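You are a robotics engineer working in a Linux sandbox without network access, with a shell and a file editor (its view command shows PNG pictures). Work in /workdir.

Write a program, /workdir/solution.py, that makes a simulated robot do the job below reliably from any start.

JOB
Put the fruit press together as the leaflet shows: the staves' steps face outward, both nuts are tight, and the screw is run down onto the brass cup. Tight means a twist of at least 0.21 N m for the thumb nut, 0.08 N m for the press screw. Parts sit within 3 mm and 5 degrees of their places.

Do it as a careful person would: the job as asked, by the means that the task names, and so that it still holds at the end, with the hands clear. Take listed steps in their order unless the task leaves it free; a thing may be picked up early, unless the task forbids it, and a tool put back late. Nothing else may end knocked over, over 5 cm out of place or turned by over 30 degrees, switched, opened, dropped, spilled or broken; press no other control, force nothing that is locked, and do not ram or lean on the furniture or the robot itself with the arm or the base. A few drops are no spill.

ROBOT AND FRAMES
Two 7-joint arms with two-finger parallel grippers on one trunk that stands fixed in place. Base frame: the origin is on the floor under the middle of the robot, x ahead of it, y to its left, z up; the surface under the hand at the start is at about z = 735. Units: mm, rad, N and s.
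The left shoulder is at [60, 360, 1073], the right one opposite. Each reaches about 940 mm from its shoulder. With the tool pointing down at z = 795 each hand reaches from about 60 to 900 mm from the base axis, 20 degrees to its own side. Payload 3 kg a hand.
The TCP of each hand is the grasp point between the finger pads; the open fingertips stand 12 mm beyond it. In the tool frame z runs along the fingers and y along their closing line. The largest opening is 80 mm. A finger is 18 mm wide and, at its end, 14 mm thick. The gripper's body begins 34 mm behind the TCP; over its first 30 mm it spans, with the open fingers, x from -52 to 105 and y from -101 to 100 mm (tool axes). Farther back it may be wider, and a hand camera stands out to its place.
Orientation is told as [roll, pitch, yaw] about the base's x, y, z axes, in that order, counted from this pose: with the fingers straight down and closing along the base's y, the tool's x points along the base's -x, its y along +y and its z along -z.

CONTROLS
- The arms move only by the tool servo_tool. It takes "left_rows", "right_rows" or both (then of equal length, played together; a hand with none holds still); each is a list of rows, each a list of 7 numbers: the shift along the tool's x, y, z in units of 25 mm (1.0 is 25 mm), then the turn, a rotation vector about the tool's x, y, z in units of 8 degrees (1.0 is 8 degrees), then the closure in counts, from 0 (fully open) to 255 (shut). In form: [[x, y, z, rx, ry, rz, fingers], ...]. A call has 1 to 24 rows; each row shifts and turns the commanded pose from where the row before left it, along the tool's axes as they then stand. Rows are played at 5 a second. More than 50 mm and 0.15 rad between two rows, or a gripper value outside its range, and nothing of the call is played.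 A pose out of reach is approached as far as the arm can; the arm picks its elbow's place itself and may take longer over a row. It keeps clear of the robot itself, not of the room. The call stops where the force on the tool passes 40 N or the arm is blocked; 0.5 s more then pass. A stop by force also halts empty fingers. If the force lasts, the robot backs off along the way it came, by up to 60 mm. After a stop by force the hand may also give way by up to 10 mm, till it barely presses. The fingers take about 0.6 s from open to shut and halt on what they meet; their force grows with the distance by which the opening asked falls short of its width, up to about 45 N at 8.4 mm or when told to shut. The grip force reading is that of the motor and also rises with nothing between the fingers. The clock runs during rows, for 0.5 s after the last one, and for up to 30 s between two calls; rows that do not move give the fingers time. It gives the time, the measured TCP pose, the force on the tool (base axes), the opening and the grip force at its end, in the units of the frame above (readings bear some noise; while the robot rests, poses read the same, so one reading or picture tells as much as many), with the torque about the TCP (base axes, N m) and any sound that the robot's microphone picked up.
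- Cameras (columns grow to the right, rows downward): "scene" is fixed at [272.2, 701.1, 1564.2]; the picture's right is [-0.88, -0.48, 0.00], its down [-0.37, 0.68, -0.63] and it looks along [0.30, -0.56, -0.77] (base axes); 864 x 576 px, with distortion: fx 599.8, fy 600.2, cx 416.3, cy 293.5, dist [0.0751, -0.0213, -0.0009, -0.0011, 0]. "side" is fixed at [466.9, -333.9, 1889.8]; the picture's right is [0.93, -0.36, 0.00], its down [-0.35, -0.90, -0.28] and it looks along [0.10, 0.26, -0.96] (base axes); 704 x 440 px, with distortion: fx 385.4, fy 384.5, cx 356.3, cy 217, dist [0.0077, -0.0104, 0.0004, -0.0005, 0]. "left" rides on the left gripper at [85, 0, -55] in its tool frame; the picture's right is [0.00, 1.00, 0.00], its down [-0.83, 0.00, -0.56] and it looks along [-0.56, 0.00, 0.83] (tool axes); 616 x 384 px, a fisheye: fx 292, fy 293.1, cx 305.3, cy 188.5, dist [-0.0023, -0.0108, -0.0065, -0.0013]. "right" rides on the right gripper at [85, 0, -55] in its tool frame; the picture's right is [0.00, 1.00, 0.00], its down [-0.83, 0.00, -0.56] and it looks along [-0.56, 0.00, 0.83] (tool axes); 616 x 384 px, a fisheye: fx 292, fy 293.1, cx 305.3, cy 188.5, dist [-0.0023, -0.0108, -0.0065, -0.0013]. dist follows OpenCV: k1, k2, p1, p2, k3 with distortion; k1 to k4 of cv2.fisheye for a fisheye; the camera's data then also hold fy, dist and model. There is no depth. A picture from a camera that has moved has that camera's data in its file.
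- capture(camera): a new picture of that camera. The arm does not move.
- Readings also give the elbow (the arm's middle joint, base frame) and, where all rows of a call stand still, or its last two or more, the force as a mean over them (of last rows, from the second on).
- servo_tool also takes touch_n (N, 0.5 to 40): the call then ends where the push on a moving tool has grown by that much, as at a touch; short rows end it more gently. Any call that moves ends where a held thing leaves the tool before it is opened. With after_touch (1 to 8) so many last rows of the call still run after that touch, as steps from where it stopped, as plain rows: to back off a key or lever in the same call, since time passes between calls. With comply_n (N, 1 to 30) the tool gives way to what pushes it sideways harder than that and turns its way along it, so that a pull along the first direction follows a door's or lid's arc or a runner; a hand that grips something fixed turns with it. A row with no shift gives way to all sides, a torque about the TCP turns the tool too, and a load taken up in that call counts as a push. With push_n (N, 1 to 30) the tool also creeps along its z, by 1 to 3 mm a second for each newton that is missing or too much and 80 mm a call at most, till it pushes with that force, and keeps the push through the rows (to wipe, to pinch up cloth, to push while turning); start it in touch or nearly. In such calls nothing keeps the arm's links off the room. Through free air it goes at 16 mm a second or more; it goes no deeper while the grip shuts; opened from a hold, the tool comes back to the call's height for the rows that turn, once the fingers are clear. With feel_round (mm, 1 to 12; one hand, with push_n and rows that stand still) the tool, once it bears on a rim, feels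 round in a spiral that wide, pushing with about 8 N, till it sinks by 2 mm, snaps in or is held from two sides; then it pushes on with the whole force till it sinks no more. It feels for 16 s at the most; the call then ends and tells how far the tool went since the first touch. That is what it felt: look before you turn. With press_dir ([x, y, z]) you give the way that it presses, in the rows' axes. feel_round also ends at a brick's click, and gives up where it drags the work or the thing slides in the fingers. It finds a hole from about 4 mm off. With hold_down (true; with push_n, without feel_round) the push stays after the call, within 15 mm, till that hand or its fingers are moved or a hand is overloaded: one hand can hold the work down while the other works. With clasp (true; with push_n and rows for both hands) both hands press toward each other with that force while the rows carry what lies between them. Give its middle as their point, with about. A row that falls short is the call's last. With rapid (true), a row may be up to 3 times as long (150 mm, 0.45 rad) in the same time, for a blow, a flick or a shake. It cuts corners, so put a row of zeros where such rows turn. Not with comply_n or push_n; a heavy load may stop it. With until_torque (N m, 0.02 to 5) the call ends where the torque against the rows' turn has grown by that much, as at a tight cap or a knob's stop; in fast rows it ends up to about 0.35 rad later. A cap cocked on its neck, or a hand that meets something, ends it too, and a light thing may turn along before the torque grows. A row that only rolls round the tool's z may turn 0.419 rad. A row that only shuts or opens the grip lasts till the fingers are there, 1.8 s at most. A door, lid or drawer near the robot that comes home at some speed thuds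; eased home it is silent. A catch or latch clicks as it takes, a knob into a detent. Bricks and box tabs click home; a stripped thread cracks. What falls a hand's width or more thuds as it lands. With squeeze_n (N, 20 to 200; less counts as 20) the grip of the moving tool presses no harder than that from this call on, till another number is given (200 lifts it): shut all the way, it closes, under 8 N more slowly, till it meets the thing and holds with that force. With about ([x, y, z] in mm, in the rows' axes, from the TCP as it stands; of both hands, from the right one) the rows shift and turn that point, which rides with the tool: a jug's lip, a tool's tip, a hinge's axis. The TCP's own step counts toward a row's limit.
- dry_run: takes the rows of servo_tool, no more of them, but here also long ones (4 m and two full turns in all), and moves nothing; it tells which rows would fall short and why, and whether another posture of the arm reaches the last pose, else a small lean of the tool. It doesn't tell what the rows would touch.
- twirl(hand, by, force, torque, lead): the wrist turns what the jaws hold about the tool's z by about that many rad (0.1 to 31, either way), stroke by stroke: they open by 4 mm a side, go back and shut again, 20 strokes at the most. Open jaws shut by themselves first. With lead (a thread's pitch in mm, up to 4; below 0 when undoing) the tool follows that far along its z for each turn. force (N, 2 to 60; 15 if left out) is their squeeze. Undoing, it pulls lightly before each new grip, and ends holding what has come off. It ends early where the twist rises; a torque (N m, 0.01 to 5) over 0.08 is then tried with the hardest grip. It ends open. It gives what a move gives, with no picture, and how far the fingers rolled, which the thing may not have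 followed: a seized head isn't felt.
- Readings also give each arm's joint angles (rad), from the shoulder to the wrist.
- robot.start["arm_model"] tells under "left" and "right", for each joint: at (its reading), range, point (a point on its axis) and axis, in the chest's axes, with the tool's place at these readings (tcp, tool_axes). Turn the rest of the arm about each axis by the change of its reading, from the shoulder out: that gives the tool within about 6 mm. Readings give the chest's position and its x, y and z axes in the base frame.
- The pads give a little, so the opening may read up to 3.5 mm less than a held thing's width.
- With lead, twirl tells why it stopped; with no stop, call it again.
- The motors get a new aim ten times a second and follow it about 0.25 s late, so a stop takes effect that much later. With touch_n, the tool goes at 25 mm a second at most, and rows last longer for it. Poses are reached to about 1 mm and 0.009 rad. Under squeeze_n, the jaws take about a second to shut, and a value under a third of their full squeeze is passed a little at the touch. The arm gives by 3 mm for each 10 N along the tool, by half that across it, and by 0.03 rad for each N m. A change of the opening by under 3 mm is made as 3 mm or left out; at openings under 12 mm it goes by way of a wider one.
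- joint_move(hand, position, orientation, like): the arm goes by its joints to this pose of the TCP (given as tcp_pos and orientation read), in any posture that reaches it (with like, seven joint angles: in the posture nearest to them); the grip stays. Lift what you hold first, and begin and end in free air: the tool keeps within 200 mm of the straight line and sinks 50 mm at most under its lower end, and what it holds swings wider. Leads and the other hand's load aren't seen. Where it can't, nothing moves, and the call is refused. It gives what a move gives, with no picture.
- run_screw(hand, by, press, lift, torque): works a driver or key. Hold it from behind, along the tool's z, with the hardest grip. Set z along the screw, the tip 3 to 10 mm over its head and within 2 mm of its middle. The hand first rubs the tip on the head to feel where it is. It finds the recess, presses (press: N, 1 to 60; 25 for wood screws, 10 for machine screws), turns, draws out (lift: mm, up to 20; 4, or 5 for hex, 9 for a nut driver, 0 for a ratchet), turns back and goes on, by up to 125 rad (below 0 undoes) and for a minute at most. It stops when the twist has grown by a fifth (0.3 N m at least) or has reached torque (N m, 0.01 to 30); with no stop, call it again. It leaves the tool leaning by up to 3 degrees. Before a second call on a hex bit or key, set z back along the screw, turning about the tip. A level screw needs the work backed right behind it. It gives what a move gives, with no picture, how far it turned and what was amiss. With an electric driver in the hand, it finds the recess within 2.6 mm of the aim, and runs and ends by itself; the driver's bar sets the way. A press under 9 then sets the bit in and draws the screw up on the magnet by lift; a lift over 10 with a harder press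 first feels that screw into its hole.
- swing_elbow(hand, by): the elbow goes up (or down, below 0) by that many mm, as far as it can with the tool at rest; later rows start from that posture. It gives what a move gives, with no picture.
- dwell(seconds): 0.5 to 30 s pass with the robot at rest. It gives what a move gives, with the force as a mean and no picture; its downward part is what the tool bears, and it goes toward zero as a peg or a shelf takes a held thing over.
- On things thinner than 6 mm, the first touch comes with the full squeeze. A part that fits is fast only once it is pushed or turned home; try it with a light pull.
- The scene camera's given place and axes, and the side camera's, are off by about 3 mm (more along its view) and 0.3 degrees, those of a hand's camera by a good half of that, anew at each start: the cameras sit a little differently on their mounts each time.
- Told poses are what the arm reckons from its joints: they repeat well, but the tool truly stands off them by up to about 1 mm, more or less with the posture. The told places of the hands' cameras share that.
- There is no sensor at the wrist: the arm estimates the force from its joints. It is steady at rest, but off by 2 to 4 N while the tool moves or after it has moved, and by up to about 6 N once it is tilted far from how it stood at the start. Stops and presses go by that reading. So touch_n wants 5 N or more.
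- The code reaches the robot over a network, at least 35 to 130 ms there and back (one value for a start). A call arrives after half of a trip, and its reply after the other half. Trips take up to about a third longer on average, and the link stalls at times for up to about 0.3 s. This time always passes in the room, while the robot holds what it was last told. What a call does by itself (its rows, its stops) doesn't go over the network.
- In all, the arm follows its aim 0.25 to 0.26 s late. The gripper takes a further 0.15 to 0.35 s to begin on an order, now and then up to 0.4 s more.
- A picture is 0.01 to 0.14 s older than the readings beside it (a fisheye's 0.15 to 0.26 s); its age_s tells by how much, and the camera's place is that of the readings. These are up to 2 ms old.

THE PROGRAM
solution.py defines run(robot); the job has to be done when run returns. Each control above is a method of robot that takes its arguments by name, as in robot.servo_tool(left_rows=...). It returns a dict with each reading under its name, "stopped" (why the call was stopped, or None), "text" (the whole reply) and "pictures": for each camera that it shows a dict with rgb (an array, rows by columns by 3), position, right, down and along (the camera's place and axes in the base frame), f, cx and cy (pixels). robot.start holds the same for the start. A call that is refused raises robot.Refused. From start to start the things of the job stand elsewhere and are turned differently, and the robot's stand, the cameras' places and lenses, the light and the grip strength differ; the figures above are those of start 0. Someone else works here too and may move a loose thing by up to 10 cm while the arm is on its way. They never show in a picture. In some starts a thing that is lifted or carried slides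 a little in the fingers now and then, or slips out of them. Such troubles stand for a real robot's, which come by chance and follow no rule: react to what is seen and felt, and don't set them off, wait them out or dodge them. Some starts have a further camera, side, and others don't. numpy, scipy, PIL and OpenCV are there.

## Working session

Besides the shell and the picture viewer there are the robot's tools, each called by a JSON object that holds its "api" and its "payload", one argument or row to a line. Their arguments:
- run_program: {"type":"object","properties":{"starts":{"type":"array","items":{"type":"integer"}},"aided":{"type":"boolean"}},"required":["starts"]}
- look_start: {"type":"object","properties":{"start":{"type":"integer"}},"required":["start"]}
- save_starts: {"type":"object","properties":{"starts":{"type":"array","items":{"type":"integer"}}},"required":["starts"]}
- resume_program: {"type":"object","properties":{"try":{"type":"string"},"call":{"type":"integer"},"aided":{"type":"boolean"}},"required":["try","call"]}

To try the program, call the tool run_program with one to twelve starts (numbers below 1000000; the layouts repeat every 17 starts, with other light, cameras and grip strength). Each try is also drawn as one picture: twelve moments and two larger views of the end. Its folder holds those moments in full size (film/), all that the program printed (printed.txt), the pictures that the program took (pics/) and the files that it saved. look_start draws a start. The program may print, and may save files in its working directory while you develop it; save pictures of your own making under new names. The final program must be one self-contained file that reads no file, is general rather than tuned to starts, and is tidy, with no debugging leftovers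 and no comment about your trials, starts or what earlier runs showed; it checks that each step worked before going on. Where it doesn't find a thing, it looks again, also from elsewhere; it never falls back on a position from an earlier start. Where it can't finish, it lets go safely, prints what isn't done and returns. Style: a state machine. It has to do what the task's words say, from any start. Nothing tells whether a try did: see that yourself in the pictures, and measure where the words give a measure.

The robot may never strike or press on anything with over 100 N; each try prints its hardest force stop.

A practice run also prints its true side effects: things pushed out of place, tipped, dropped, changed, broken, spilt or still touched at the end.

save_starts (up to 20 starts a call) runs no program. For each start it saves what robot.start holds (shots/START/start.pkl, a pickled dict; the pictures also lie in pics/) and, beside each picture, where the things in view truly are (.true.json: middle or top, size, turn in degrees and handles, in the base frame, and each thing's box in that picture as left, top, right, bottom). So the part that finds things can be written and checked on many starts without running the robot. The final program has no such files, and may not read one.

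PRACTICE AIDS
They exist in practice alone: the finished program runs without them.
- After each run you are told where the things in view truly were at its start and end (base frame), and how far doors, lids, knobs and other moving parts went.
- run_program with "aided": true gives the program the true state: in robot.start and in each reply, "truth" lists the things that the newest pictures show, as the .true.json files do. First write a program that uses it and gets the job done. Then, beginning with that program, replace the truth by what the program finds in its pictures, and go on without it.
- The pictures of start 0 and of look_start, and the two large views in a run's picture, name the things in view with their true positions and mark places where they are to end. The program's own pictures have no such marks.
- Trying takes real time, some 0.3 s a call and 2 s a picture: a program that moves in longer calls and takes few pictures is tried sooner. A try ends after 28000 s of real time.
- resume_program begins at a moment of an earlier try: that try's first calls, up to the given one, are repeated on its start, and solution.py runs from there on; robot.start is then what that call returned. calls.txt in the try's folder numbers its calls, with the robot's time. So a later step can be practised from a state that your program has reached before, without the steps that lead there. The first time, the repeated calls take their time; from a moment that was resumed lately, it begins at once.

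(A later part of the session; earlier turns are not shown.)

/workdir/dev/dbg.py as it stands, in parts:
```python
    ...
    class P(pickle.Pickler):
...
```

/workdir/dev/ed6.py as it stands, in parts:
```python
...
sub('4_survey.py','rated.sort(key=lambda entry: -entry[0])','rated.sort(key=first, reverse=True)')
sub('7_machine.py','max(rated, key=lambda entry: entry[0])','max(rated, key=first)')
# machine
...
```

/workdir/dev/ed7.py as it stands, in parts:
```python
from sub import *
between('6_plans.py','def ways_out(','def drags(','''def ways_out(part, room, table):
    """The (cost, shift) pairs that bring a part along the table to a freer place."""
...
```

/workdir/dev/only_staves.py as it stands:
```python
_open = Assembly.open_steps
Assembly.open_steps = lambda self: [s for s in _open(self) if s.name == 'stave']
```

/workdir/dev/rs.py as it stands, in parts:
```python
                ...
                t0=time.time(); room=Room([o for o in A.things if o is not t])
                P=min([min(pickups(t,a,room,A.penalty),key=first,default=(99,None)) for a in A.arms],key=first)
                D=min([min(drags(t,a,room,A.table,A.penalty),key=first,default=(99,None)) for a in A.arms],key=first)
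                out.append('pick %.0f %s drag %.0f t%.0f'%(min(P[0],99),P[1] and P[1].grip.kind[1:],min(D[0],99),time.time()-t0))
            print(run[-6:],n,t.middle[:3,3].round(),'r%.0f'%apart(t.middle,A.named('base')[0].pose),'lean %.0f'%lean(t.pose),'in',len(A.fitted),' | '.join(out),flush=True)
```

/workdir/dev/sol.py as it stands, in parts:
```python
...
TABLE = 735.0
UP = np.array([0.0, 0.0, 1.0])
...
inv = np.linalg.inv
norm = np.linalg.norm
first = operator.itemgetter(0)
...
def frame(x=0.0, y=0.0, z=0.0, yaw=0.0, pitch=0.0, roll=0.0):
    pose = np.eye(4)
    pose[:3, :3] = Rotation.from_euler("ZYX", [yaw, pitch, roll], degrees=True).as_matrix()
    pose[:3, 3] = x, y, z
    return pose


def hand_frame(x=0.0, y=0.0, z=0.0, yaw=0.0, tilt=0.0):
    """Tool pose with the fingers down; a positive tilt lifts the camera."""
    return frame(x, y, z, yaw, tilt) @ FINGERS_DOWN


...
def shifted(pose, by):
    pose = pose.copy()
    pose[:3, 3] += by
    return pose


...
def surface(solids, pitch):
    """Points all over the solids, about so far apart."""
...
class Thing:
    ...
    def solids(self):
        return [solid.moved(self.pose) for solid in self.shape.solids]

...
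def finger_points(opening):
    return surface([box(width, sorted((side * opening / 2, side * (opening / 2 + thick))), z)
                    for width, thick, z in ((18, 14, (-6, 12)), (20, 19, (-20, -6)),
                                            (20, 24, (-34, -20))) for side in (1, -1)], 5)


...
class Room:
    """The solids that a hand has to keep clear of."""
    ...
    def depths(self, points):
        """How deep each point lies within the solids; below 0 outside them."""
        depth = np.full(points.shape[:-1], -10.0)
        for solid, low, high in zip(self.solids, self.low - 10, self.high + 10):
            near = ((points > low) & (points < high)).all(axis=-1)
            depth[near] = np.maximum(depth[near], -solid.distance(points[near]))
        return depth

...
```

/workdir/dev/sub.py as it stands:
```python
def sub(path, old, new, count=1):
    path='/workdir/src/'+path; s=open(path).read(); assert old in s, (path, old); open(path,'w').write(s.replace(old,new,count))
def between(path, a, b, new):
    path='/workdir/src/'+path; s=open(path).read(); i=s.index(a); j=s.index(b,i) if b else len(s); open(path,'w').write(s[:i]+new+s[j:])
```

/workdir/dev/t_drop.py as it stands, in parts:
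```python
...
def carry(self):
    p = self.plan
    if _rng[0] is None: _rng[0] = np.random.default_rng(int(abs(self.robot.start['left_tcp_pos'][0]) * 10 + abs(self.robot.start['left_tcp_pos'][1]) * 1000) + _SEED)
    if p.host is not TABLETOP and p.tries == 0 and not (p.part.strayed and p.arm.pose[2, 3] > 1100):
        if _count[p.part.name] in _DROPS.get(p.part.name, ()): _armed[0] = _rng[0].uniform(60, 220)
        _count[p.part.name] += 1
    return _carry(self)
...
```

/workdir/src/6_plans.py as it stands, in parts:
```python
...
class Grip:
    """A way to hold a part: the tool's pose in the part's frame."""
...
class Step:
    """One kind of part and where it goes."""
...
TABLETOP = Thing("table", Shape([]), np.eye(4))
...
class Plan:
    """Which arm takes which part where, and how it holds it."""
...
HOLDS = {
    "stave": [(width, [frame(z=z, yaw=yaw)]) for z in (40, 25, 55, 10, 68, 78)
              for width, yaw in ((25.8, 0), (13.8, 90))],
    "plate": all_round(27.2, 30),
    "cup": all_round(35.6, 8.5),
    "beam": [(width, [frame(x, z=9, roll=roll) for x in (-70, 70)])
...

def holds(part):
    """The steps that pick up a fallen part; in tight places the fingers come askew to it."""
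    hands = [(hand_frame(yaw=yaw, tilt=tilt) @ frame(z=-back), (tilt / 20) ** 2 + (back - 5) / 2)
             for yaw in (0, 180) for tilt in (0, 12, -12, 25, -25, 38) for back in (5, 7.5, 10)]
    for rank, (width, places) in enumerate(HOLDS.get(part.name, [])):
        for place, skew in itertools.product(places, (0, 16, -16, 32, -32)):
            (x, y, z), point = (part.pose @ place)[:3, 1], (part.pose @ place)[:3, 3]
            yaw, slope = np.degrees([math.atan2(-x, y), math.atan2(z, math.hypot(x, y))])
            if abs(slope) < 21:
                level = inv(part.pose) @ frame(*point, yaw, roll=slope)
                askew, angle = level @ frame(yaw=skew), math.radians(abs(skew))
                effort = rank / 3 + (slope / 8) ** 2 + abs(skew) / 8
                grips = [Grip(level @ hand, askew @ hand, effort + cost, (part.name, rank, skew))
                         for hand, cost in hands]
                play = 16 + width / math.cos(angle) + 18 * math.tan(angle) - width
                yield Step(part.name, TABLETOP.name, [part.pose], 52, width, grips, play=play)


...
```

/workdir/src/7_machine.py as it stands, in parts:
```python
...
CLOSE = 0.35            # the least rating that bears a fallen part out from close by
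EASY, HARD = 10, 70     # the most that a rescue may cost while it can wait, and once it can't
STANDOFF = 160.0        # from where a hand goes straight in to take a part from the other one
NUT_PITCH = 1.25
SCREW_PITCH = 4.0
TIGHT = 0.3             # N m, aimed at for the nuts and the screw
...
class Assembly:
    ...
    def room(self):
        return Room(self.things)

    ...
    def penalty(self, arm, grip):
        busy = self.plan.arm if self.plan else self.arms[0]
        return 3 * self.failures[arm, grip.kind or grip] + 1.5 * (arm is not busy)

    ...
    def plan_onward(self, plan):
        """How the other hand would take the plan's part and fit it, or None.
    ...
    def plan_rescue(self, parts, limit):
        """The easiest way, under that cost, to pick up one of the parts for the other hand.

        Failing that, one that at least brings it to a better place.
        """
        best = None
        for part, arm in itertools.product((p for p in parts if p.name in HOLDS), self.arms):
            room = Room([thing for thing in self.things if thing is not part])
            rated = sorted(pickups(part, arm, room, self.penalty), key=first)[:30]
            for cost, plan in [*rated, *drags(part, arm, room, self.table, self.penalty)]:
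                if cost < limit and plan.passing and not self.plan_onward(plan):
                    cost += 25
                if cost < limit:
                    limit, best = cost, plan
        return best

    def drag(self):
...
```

```bash
cd /workdir; grep -v "^  #.* [lr] [0-9]* *\[" runs/028_start0/log.txt | cut -c1-200 | head -60; grep -A8 ^DRAG runs/028_start0/log.txt | cut -c1-200
```

```text
CHOOSE after #240 cpu 1
===== stave left grip [20.4 6.6 7.4 153.2 68.0 -68.3] ('stave', 'drag', 6) seat [444 266 748 120 3 103]
REACH after #240 cpu 12
    @242 stave m0.20 [0.0 -0.0 0.0 -0.0 -0.0 -0.0] -> [504.6 300.5 748.0 146.8]
  !!! the stave is not where it was
RECOVER after #242 cpu 12
SEARCH after #244 cpu 12
    @245 HUNT4 stave r0.82 [549 276 741] true[-1 -0 1] lean 90 [1.0 0.0 0.0] [0.82 0.60 0.00 0.00 0.71 0.65 0.00 0.04]
EXAMINE after #251 cpu 39
    @253 HUNT3 stave r0.71 [548 277 742] true[-0 -1 -0] lean 90 [1.0 -0.0 -0.0] [0.71 0.45 0.22 0.11 0.54 0.51 0.12 0.21]
CHOOSE after #257 cpu 63
===== stave left grip [7.5 0.0 40.0 -180.0 -0.0 -90.0] ('stave', 0, 0) seat [499 283 742 124 -9 124]
REACH after #257 cpu 73
    @259 stave m0.54 [-0.7 0.4 -0.4 -0.1 0.3 -0.5] -> [498.3 283.0 741.5 172.2]
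GRASP after #260 cpu 74
  #261 t732 l 12 touch_n=8 [537.9 277.8 749.7 -7.9 0.3 -0.3] F[-0.9 -2.0 0.1] Tz -0.17 w 41.8  
    @262 stave m0.63 [0.5 -0.5 -0.7 0.2 0.1 -0.2] -> [497.6 283.5 742.1 172.2]
CARRY after #263 cpu 74
OFFER after #265 cpu 74
  #267 t742 l joint_move position=[400.0, 560.0, 1130.0] orientation=[0.0, 0.0, 0.0] like=[-0.5, -0.4, 0.0, 2.4, 0.0, 1.1, -0.5317240672588057] [400.0 560.1 1130.2 0.1 0.2 -0.2] F[-0.2 -1.4 -1.2] Tz -
  #268 t745 l joint_move position=[499.0721089416323, 23.367575041428676, 1104.1607842128224] orientation=[-0.07197974989383116, -0.7826413321733101, -1.514897223558215] like=[-9.962288299680822e-05, 
  #270 t750 r joint_move position=[506.3262935991769, -137.1028895089313, 1248.4148401716332] orientation=[-0.7881590127378209, -0.05318811822795344, -3.1406987292674495] like=[0.0026523076788467215, 
TAKE_OVER after #270 cpu 74
    @274 identify stave m0.51 [0.3 -2.9 1.5 -0.1 -0.2 -0.0] true[-2 1 -1] [0.51 0.43 0.32 0.29 0.36 0.39 0.32 0.36]
    @274 identify stave m0.50 [0.0 0.9 -0.0 0.5 -0.0 -0.0] true[-2 1 -1] [0.50 0.43 0.34 0.36 0.36 0.41 0.31 0.40]
  #275 t757 r 10 touch_n=8 [503.0 -25.1 1136.3 178.7 -45.4 -3.7] F[-1.0 0.9 1.8] Tz -0.17 w 24.0  
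  #279 t764 l joint_move position=[400.0, 560.0, 1130.0] orientation=[0.0, 0.0, 0.0] like=[-0.5, -0.4, 0.0, 2.4, 0.0, 1.1, -0.5317240672588057] [400.0 560.4 1129.5 0.1 -0.1 0.0] F[1.0 -2.5 -0.1] Tz -0
  #280 t769 r joint_move position=[400.0, -560.0, 1130.0] orientation=[0.0, 0.0, 0.0] like=[-0.5, -0.4, 0.0, 2.4, 0.0, 1.1, -0.5317240672588057] [399.6 -560.2 1130.2 -0.1 0.2 -0.0] F[-1.2 -0.3 0.0] Tz
CARRY after #280 cpu 75
ALIGN after #282 cpu 75
    @285 stave(held) m0.70 [-1.6 -0.1 1.1 -0.7 0.7 -0.3] -> [-1.6 -0.1 1.1 -0.7 0.7 -0.3]
    @285 base m0.74 [0.1 0.0 0.5 0.0 0.0 0.1] -> [581.5 -122.2 734.9 176.5]
INSERT after #285 cpu 75
  #286 t780 r 23 touch_n=10 [607.2 -167.2 899.3 32.5 -0.4 -0.9] F[0.2 1.3 1.4] Tz -0.11 w 7.1  
  #287 t783 r 11 touch_n=6 [609.0 -167.2 876.5 32.1 -0.7 -0.6] F[1.8 -0.1 0.1] Tz 0.0 w 7.1  stopped in row 11 (right hand): TOUCH
RELEASE after #287 cpu 75
    @290 stave m0.65 [0.4 -0.3 -0.2 0.4 -0.1 -1.0] -> [611.8 -169.7 779.7 -58.6]
CHOOSE after #290 cpu 75
===== stave right grip [21.2 1.9 26.3 -93.6 -92.8 33.8] ('stave', 'drag', 2) seat [454 20 741 124 -7 124]
REACH after #290 cpu 82
    @293 stave m0.78 [-0.1 -0.7 0.6 -0.4 -0.4 -0.2] -> [523.5 32.5 741.1 172.8]
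DRAG after #294 cpu 82
  #295 t805 r 24 touch_n=6 [548.2 27.1 763.4 104.9 0.4 25.2] F[1.4 0.9 -0.3] Tz -0.16 w 0.0  stopped in row 24 (right hand): TOUCH
  #296 t809 r 15 touch_n=20 [479.6 14.3 763.1 104.9 0.1 25.2] F[2.0 -0.7 5.1] Tz -0.17 w 0.0  
  !!! the stave had to be dragged out of a corner
RECOVER after #296 cpu 83
EXAMINE after #298 cpu 83
    @302 HUNT3 stave r0.64 [504 13 742] true[-1 -0 -0] lean 90 [1.0 -0.0 -0.0] [0.64 0.42 0.08 0.20 0.55 0.51 0.00 0.08]
CHOOSE after #307 cpu 107
GIVE_UP after #307 cpu 112
  #311 t874 l joint_move position=[400.0, 560.0, 1130.0] orientation=[0.0, 0.0, 0.0] like=[-0.5, -0.4, 0.0, 2.4, 0.0, 1.1, -0.5317240672588057] [400.6 560.2 1130.0 0.2 0.2 0.1] F[-0.9 -2.7 -0.4] Tz -0
DRAG after #294 cpu 82
  #295 t805 r 24 touch_n=6 [548.2 27.1 763.4 104.9 0.4 25.2] F[1.4 0.9 -0.3] Tz -0.16 w 0.0  stopped in row 24 (right hand): TOUCH
  #296 t809 r 15 touch_n=20 [479.6 14.3 763.1 104.9 0.1 25.2] F[2.0 -0.7 5.1] Tz -0.17 w 0.0  
  !!! the stave had to be dragged out of a corner
RECOVER after #296 cpu 83
  #297 t810 r 1  [479.6 14.3 763.1 104.9 0.2 25.2] F[2.1 -0.9 5.1] Tz -0.15 w 0.0  
  #298 t811 r 5  [479.3 13.5 805.7 104.9 0.4 25.2] F[1.8 0.6 -0.1] Tz -0.08 w 0.0  
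EXAMINE after #298 cpu 83
  #299 t816 r 23  [398.5 -559.9 1129.3 -0.0 -0.1 -0.3] F[0.5 0.2 0.6] Tz -0.09 w 0.0  
```

```bash
cd /workdir/dev; cat > ed8.py <<'E'
from sub import *
between('6_plans.py','def holds(part):',None,'''class Rescue:
    """The ways in which an arm can get at a part that has fallen over or lies in a corner."""

    def __init__(self, part, arm, room, table):
        self.part, self.arm, self.room, self.table = part, arm, room, table

    def holds(self, skews):
        """The steps that pick the part up, with the fingers coming so far askew to it."""
        part = self.part
        hands = [(hand_frame(yaw=yaw, tilt=tilt) @ frame(z=-back), (tilt / 20) ** 2 + (back - 5) / 2)
                 for yaw in (0, 180) for tilt in (0, 12, -12, 25, -25, 38) for back in (5, 7.5, 10)]
        for rank, (width, places) in enumerate(HOLDS[part.name]):
            for place, skew in itertools.product(places, skews):
                (x, y, z), point = (part.pose @ place)[:3, 1], (part.pose @ place)[:3, 3]
                yaw, slope = np.degrees([math.atan2(-x, y), math.atan2(z, math.hypot(x, y))])
                if abs(slope) < 21:
                    level = inv(part.pose) @ frame(*point, yaw, roll=slope)
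                    askew, angle = level @ frame(yaw=skew), math.radians(abs(skew))
                    effort = rank / 3 + (slope / 8) ** 2 + abs(skew) / 6
                    grips = [Grip(level @ hand, askew @ hand, effort + cost, (part.name, rank, skew))
                             for hand, cost in hands]
                    play = 16 + width / math.cos(angle) + 18 * math.tan(angle) - width
                    yield Step(part.name, TABLETOP.name, [], 52, width, grips, play=play)

    def rate(self, steps, pose):
        """The (cost, step, grip) triples for the part at that pose, the easiest first."""
        rated = []
        for step in steps:
            fingers = finger_points(step.opening)
            rated += [(self.arm.cost(pose @ grip.approach, fingers, self.room) + grip.cost, step, grip)
                      for grip in step.grips]
        return sorted(rated, key=first) or [(math.inf, None, None)]

    def pickups(self):
        """The (cost, plan) pairs that pick the part up for the other hand."""
        for cost, step, grip in self.rate(self.holds((0, 16, -16, 32, -32)), self.part.pose)[:40]:
            yield cost, Plan(step, self.arm, self.part, grip, TABLETOP, self.part.pose, passing=True)

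    def ways_out(self):
        """The (cost, shift) pairs that slide the part to where it is easier to pick up."""
        part, holds = self.part, list(self.holds([0]))[:6]
        points = surface(part.solids(), 10) + 2 * UP
        now = self.rate(holds, part.pose)[0][0]
        for yaw in range(0, 360, 10) if now > EASY else []:
            for length in range(40, 300, 40):
                way = length * frame(yaw=yaw)[:3, 0]
                edge = ((shifted(part.middle, way)[:2, 3, None] - self.table) * (1, -1)).min()
                swept = points + np.linspace(0, way, length // 4)[:, None]
                rubbing = (self.room.depths(swept) > 0).any(axis=0).mean()
                if edge < 35 or rubbing > 0.4:
                    break
                then = self.rate(holds, shifted(part.pose, way))[0][0]
                if then < EASY:
                    yield then + 20 * rubbing + length / 100 + max(0, 80 - edge) / 10, way

    def fingertips(self):
        """The step that sets the tips of the shut fingers on the part."""
        part, grips = self.part, []
        points = surface(part.solids(), 4)
        for spot in {tuple((part.pose @ places[0])[:2, 3].round()) for _, places in HOLDS[part.name]}:
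            top = points[norm(points[:, :2] - spot, axis=1) < 8, 2].max(initial=TABLE)
            for yaw, tilt in itertools.product(range(0, 360, 15), (0, 12, -12, 25, -25)):
                pose = hand_frame(*spot, top, yaw, tilt) @ frame(8 * np.sign(tilt), 0, -12)
                pose = inv(part.pose) @ pose
                grips.append(Grip(pose, pose, (tilt / 20) ** 2, (part.name, "drag", yaw // 45)))
        return Step(part.name, TABLETOP.name, [], 0, 0, grips, play=0)

    def drags(self):
        """The (cost, plan) pairs that slide the part out of a corner."""
        part, fingers = self.part, finger_points(0)
        ways = sorted(self.ways_out(), key=first)[:15]
        for _, step, grip in self.rate([self.fingertips()], part.pose)[:16] if ways else []:
            for effort, way in ways:
                worst = max(self.arm.cost(shifted(part.pose @ grip.pose, shift), fingers, self.room)
                            for shift in np.linspace(0, way, int(norm(way) / 12)))
                plan = Plan(step, self.arm, part, grip, TABLETOP, shifted(part.pose, way), dragging=True)
                yield EASY + effort + grip.cost + worst / 2, plan


''')
sub('6_plans.py','class Rescue:','''EASY, HARD = 10, 70     # the most that a rescue may cost while it can wait, and once it can't


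class Rescue:''')
sub('6_plans.py','''}


EASY''','''}
EASY''')
M='7_machine.py'
sub(M,'EASY, HARD = 10, 70     # the most that a rescue may cost while it can wait, and once it can\'t\n','')
between(M,'            room = Room([thing for thing in self.things if thing is not part])\n            rated = sorted(pickups','        return best','''            room = Room([thing for thing in self.things if thing is not part])
            rescue = Rescue(part, arm, room, self.table)
            for cost, plan in itertools.chain(rescue.pickups(), rescue.drags() if limit > EASY else []):
                if cost < limit:
                    cost += self.penalty(arm, plan.grip)
                    cost += 25 if plan.passing and not self.plan_onward(plan) else 0
                if cost < limit:
                    limit, best = cost, plan
''')
s=open('rs.py').read()
s=s.replace('pickups(t,a,room,A.penalty)','Rescue(t,a,room,A.table).pickups()').replace('drags(t,a,room,A.table,A.penalty)','Rescue(t,a,room,A.table).drags()').replace('P[1] and P[1].grip.kind[1:],min(D[0],99)',"P[1].grip and P[1].grip.kind[1:],min(D[0],99),D[1] and (D[1].seat-t.pose)[:2,3].round()").replace("drag %.0f t","drag %.0f %s t")
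open('rs.py','w').write(s)
E
python3 ed8.py && cd .. && ./build.sh && cd dev;  python3 rs.py '02[78]_start[0-2]' > r0.txt & python3 rs.py '027_start[3-7]' > r1.txt; wait; cat r0.txt r1.txt | grep -v "pick [0-9] "
```

```text
Still running in the background as job /tmp/bash_jobs.1000/be896e10792d (pid 9490).
```

```bash
cd /workdir/dev; cat r0.txt r1.txt | cut -c1-170; kill -- -$(cat /tmp/bash_jobs.1000/be896e10792d/pid)
```

```text
start0 62 [551. 292. 748.] r415 lean 94 in 1 pick 11 (2, 0) drag 18 [  0. -40.] t28 | pick 11 (2, 0) drag 18 [  0. -40.] t27
start0 121 [572.  26. 741.] r148 lean 90 in 3 pick 99 (0, 0) drag 99 [-79. -14.] t33 | pick 99 (0, 0) drag 19 [-75. -27.] t38
start1 63 [ 596. -101.  803.] r96 lean 88 in 1 pick 22 (4, -16) drag 17 [-123. -103.] t76
start1 126 [ 539. -179.  793.] r95 lean 91 in 3 pick 99 None drag 99 None t1
start1 184 [ 641. -143.  811.] r47 lean 90 in 5 pick 99 (1, 0) drag 22 [ 77. -92.] t48
start1 234 [514. -95. 742.] r153 lean 90 in 5 pick 21 (10, -32) drag 15 [ -60. -104.] t52 | pick 21 (10, -32) drag 15 [ -60. -104.] t49
start1 290 [ 529. -103.  742.] r136 lean 90 in 5 pick 13 (10, -16) drag 16 [-75. -27.] t50 | pick 13 (10, -32) drag 15 [-75. -27.] t48
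start1 320 [532. 358. 742.] r557 lean 90 in 5 pick 2 (0, 0) drag 18 [-92. -77.] t13 | pick 2 (0, 0) drag 18 [-92. -77.] t12
start2 165 [673.  -9. 805.] r56 lean 90 in 3 pick 5 (2, 0) drag 99 None t3
start2 258 [494. -70. 748.] r172 lean 90 in 6 pick 6 (5, -16) drag 99 None t4 | pick 6 (5, -16) drag 99 None t3
start2 282 [ 457. -104.  748.] r213 lean 90 in 6 pick 1 (1, 0) drag 99 None t3 | pick 1 (1, 0) drag 99 None t3
start2 372 [585.  82. 761.] r167 lean 66 in 9 pick 1 (0, 0) drag 99 None t3 | pick 1 (0, 0) drag 99 None t3
start2 393 [655. 507. 742.] r571 lean 90 in 9 pick 2 (0, 0) drag 99 None t10 | pick 2 (0, 0) drag 99 None t11
start0 240 [553. 287. 742.] r411 lean 96 in 8 pick 99 (0, 0) drag 99 None t24 | pick 99 (0, 0) drag 99 None t24
start3 64 [687. 146. 759.] r157 lean 68 in 1 pick 99 (0, 0) drag 51 [123. 103.] t45 | pick 4 (4, 0) drag 16 [-160.    0.] t20
start3 300 [503.  72. 742.] r238 lean 90 in 9 pick 2 (0, 0) drag 99 None t2 | pick 2 (0, 0) drag 99 None t2
start4 64 [651. 140. 761.] r137 lean 64 in 1 pick 99 (0, 0) drag 99 [150. -55.] t27 | pick 5 (10, 0) drag 18 [-158.   28.] t21
start4 123 [534. 132. 742.] r160 lean 90 in 3 pick 9 (10, 16) drag 14 [-35.  20.] t38 | pick 9 (10, 16) drag 14 [-31.  26.] t45
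start4 144 [500. 551. 742.] r562 lean 90 in 3 pick 2 (0, 0) drag 99 None t7 | pick 2 (0, 0) drag 99 None t8
start4 221 [606. 127. 746.] r124 lean 90 in 5 pick 99 (1, 0) drag 63 [-120.    0.] t43 | pick 99 (1, 0) drag 63 [-120.    0.] t45
start4 274 [667. 150. 792.] r149 lean 61 in 6 pick 8 (5, 0) drag 23 [-113.   41.] t21 | pick 2 (1, 0) drag 20 [-139.   80.] t23
start5 65 [ 531. -114.  787.] r84 lean 90 in 1 pick 99 (0, 0) drag 99 None t5
start5 125 [511. -57. 747.] r138 lean 90 in 3 pick 99 (1, 0) drag 22 [-103. -123.] t65 | pick 47 (7, 32) drag 14 [-118.   21.] t61
start6 63 [727.  43. 742.] r165 lean 90 in 1 pick 99 (0, 0) drag 99 [-197.   35.] t45 | pick 99 (0, 0) drag 15 [-197.   35.] t46
```

```bash
cd /workdir/dev; cat > ed9.py <<'E'
from sub import *
P='6_plans.py'
sub(P,'def holds(self, skews):','def holds(self, skews=(0, 16, -16, 32, -32), tilts=(0, 12, -12, 25, -25, 38), backs=(5, 7.5, 10)):')
sub(P,'for yaw in (0, 180) for tilt in (0, 12, -12, 25, -25, 38) for back in (5, 7.5, 10)]','for yaw, tilt, back in itertools.product((0, 180), tilts, backs)]')
sub(P,'self.holds((0, 16, -16, 32, -32))','self.holds()')
between(P,'    def ways_out(self):','    def fingertips','''    def ways_out(self):
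        """The (cost, shift) pairs that slide the part to where it is easy to pick up."""
        part, holds = self.part, list(self.holds([0], (0, 25, -25), [5]))[:6]
        points = surface(part.solids(), 10) + 2 * UP
        for yaw in range(0, 360, 10) if self.rate(holds, part.pose)[0][0] > EASY else []:
            for length in range(40, 300, 40):
                way = length * frame(yaw=yaw)[:3, 0]
                edge = ((shifted(part.middle, way)[:2, 3, None] - self.table) * (1, -1)).min()
                swept = points + np.linspace(0, way, length // 4)[:, None]
                rubbing = (self.room.depths(swept) > 0).any(axis=0).mean()
                if edge < 35 or rubbing > 0.4:
                    break
                then = self.rate(holds, shifted(part.pose, 0.8 * way))[0][0]
                if then < EASY:
                    yield then + 20 * rubbing + length / 100 + max(0, 80 - edge) / 10, way
                    break

''')
between(P,'        ways = sorted(self.ways_out()','            for effort, way in ways','''        starts = [entry for entry in self.rate([self.fingertips()], part.pose) if entry[0] < HARD]
        ways = sorted(self.ways_out(), key=first)[:12] if starts else []
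        for _, step, grip in starts[:16]:
''')
E
python3 ed9.py && cd .. && ./build.sh && cd dev;  timeout 500 python3 rs.py '02[78]_start[0-2]' > r0.txt & timeout 500 python3 rs.py '027_start[3-7]' > r1.txt; wait; cat r0.txt r1.txt | grep -v "pick [0-9] "
```

```text
start0 62 [551. 292. 748.] r415 lean 94 in 1 pick 11 (2, 0) drag 99 None t12 | pick 11 (2, 0) drag 99 None t11
start0 121 [572.  26. 741.] r148 lean 90 in 3 pick 99 (0, 0) drag 99 None t8 | pick 99 (0, 0) drag 99 None t12
start1 63 [ 596. -101.  803.] r96 lean 88 in 1 pick 22 (4, -16) drag 17 [-69. -40.] t21
start1 126 [ 539. -179.  793.] r95 lean 91 in 3 pick 99 None drag 99 None t4
start1 184 [ 641. -143.  811.] r47 lean 90 in 5 pick 99 (1, 0) drag 23 [ 103. -123.] t8
start1 234 [514. -95. 742.] r153 lean 90 in 5 pick 21 (10, -32) drag 99 None t16 | pick 21 (10, -32) drag 99 None t15
start1 290 [ 529. -103.  742.] r136 lean 90 in 5 pick 13 (10, -16) drag 99 None t15 | pick 13 (10, -32) drag 99 None t15
start0 240 [553. 287. 742.] r411 lean 96 in 8 pick 99 (0, 0) drag 99 None t11 | pick 99 (0, 0) drag 99 None t10
start0 240 [572.  26. 741.] r149 lean 90 in 8 pick 99 (0, 0) drag 99 None t12 | pick 99 (0, 0) drag 99 None t13
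start0 307 [504.  13. 742.] r156 lean 90 in 9 pick 99 (6, 32) drag 99 None t12 | pick 99 (6, 32) drag 99 None t12
start4 221 [606. 127. 746.] r124 lean 90 in 5 pick 99 (1, 0) drag 99 None t3 | pick 99 (1, 0) drag 99 None t3
start5 65 [ 531. -114.  787.] r84 lean 90 in 1 pick 99 (0, 0) drag 99 None t5
start5 125 [511. -57. 747.] r138 lean 90 in 3 pick 99 (1, 0) drag 26 [-103. -123.] t20 | pick 47 (7, 32) drag 18 [-104.   60.] t20
start6 63 [727.  43. 742.] r165 lean 90 in 1 pick 99 (0, 0) drag 99 None t4 | pick 99 (0, 0) drag 99 None t14
start7 63 [554.  33. 811.] r37 lean 90 in 1 pick 20 (5, 32) drag 20 [79. 14.] t15
start7 185 [438. 126. 742.] r156 lean 90 in 4 pick 11 (10, -32) drag 99 None t16 | pick 11 (10, -32) drag 99 None t15
```

```bash
cd /workdir/dev; sed -i 's/(0, 25, -25), \[5\]))\[:6\]/(0, 25, -25), [10]))[:6]/' ../src/6_plans.py; cd .. && ./build.sh && cd dev;  timeout 500 python3 rs.py '02[78]_start[0-2]' > r0.txt & timeout 500 python3 rs.py '027_start[3-7]' > r1.txt; wait; cat r0.txt r1.txt | grep -v "pick [0-9] "
```

```text
start0 62 [551. 292. 748.] r415 lean 94 in 1 pick 11 (2, 0) drag 18 [-14. -38.] t7 | pick 11 (2, 0) drag 18 [-14. -38.] t7
start0 121 [572.  26. 741.] r148 lean 90 in 3 pick 99 (0, 0) drag 99 None t7 | pick 99 (0, 0) drag 21 [-113.  -41.] t13
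start1 63 [ 596. -101.  803.] r96 lean 88 in 1 pick 22 (4, -16) drag 19 [-35. -20.] t18
start1 126 [ 539. -179.  793.] r95 lean 91 in 3 pick 99 None drag 99 None t3
start1 184 [ 641. -143.  811.] r47 lean 90 in 5 pick 99 (1, 0) drag 25 [ 103. -123.] t7
start1 234 [514. -95. 742.] r153 lean 90 in 5 pick 21 (10, -32) drag 20 [-61. -51.] t17 | pick 21 (10, -32) drag 20 [-61. -51.] t15
start1 290 [ 529. -103.  742.] r136 lean 90 in 5 pick 13 (10, -16) drag 20 [-40. -69.] t13 | pick 13 (10, -32) drag 19 [-40. -69.] t12
start0 240 [553. 287. 742.] r411 lean 96 in 8 pick 99 (0, 0) drag 99 None t10 | pick 99 (0, 0) drag 99 None t10
start0 240 [572.  26. 741.] r149 lean 90 in 8 pick 99 (0, 0) drag 21 [-113.  -41.] t13 | pick 99 (0, 0) drag 21 [-113.  -41.] t13
start0 307 [504.  13. 742.] r156 lean 90 in 9 pick 99 (6, 32) drag 18 [ -7. -39.] t10 | pick 99 (6, 32) drag 18 [ -7. -39.] t11
start4 221 [606. 127. 746.] r124 lean 90 in 5 pick 99 (1, 0) drag 99 None t2 | pick 99 (1, 0) drag 99 None t2
start5 65 [ 531. -114.  787.] r84 lean 90 in 1 pick 99 (0, 0) drag 99 None t4
start5 125 [511. -57. 747.] r138 lean 90 in 3 pick 99 (1, 0) drag 28 [-103. -123.] t20 | pick 47 (7, 32) drag 20 [-103. -123.] t17
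start6 63 [727.  43. 742.] r165 lean 90 in 1 pick 99 (0, 0) drag 99 None t4 | pick 99 (0, 0) drag 19 [-197.   35.] t15
start7 63 [554.  33. 811.] r37 lean 90 in 1 pick 20 (5, 32) drag 22 [79. 14.] t15
start7 185 [438. 126. 742.] r156 lean 90 in 4 pick 11 (10, -32) drag 19 [-27. -75.] t15 | pick 11 (10, -32) drag 19 [-27. -75.] t15
```

```bash
cd /workdir/dev; python3 - <<'E'
from sub import *
P='6_plans.py'
sub(P,'''                if then < EASY:
                    yield then + 20 * rubbing + length / 100 + max(0, 80 - edge) / 10, way
''','''                if then < EASY:
                    risk = max(0, 80 - edge) / 10 + (points[:, 2].min() - TABLE) / 4
                    yield then + risk + 20 * rubbing + length / 100, way
''')
E
sed -i "s/_DROPS = .*/_DROPS = {'stave': (2, 6), 'screw': (0,), 'nut': (0, 2), 'cup': (0,)}/; s/uniform(60, 220)/uniform(70, 190)/; s/^_SEED = .*/_SEED = 2/" t_drop.py
cd ..; ./build.sh 1 "dev/dbg.py dev/t_drop.py dev/only_staves.py"; python3 -c "import solution"
```

```text
(no output)
```

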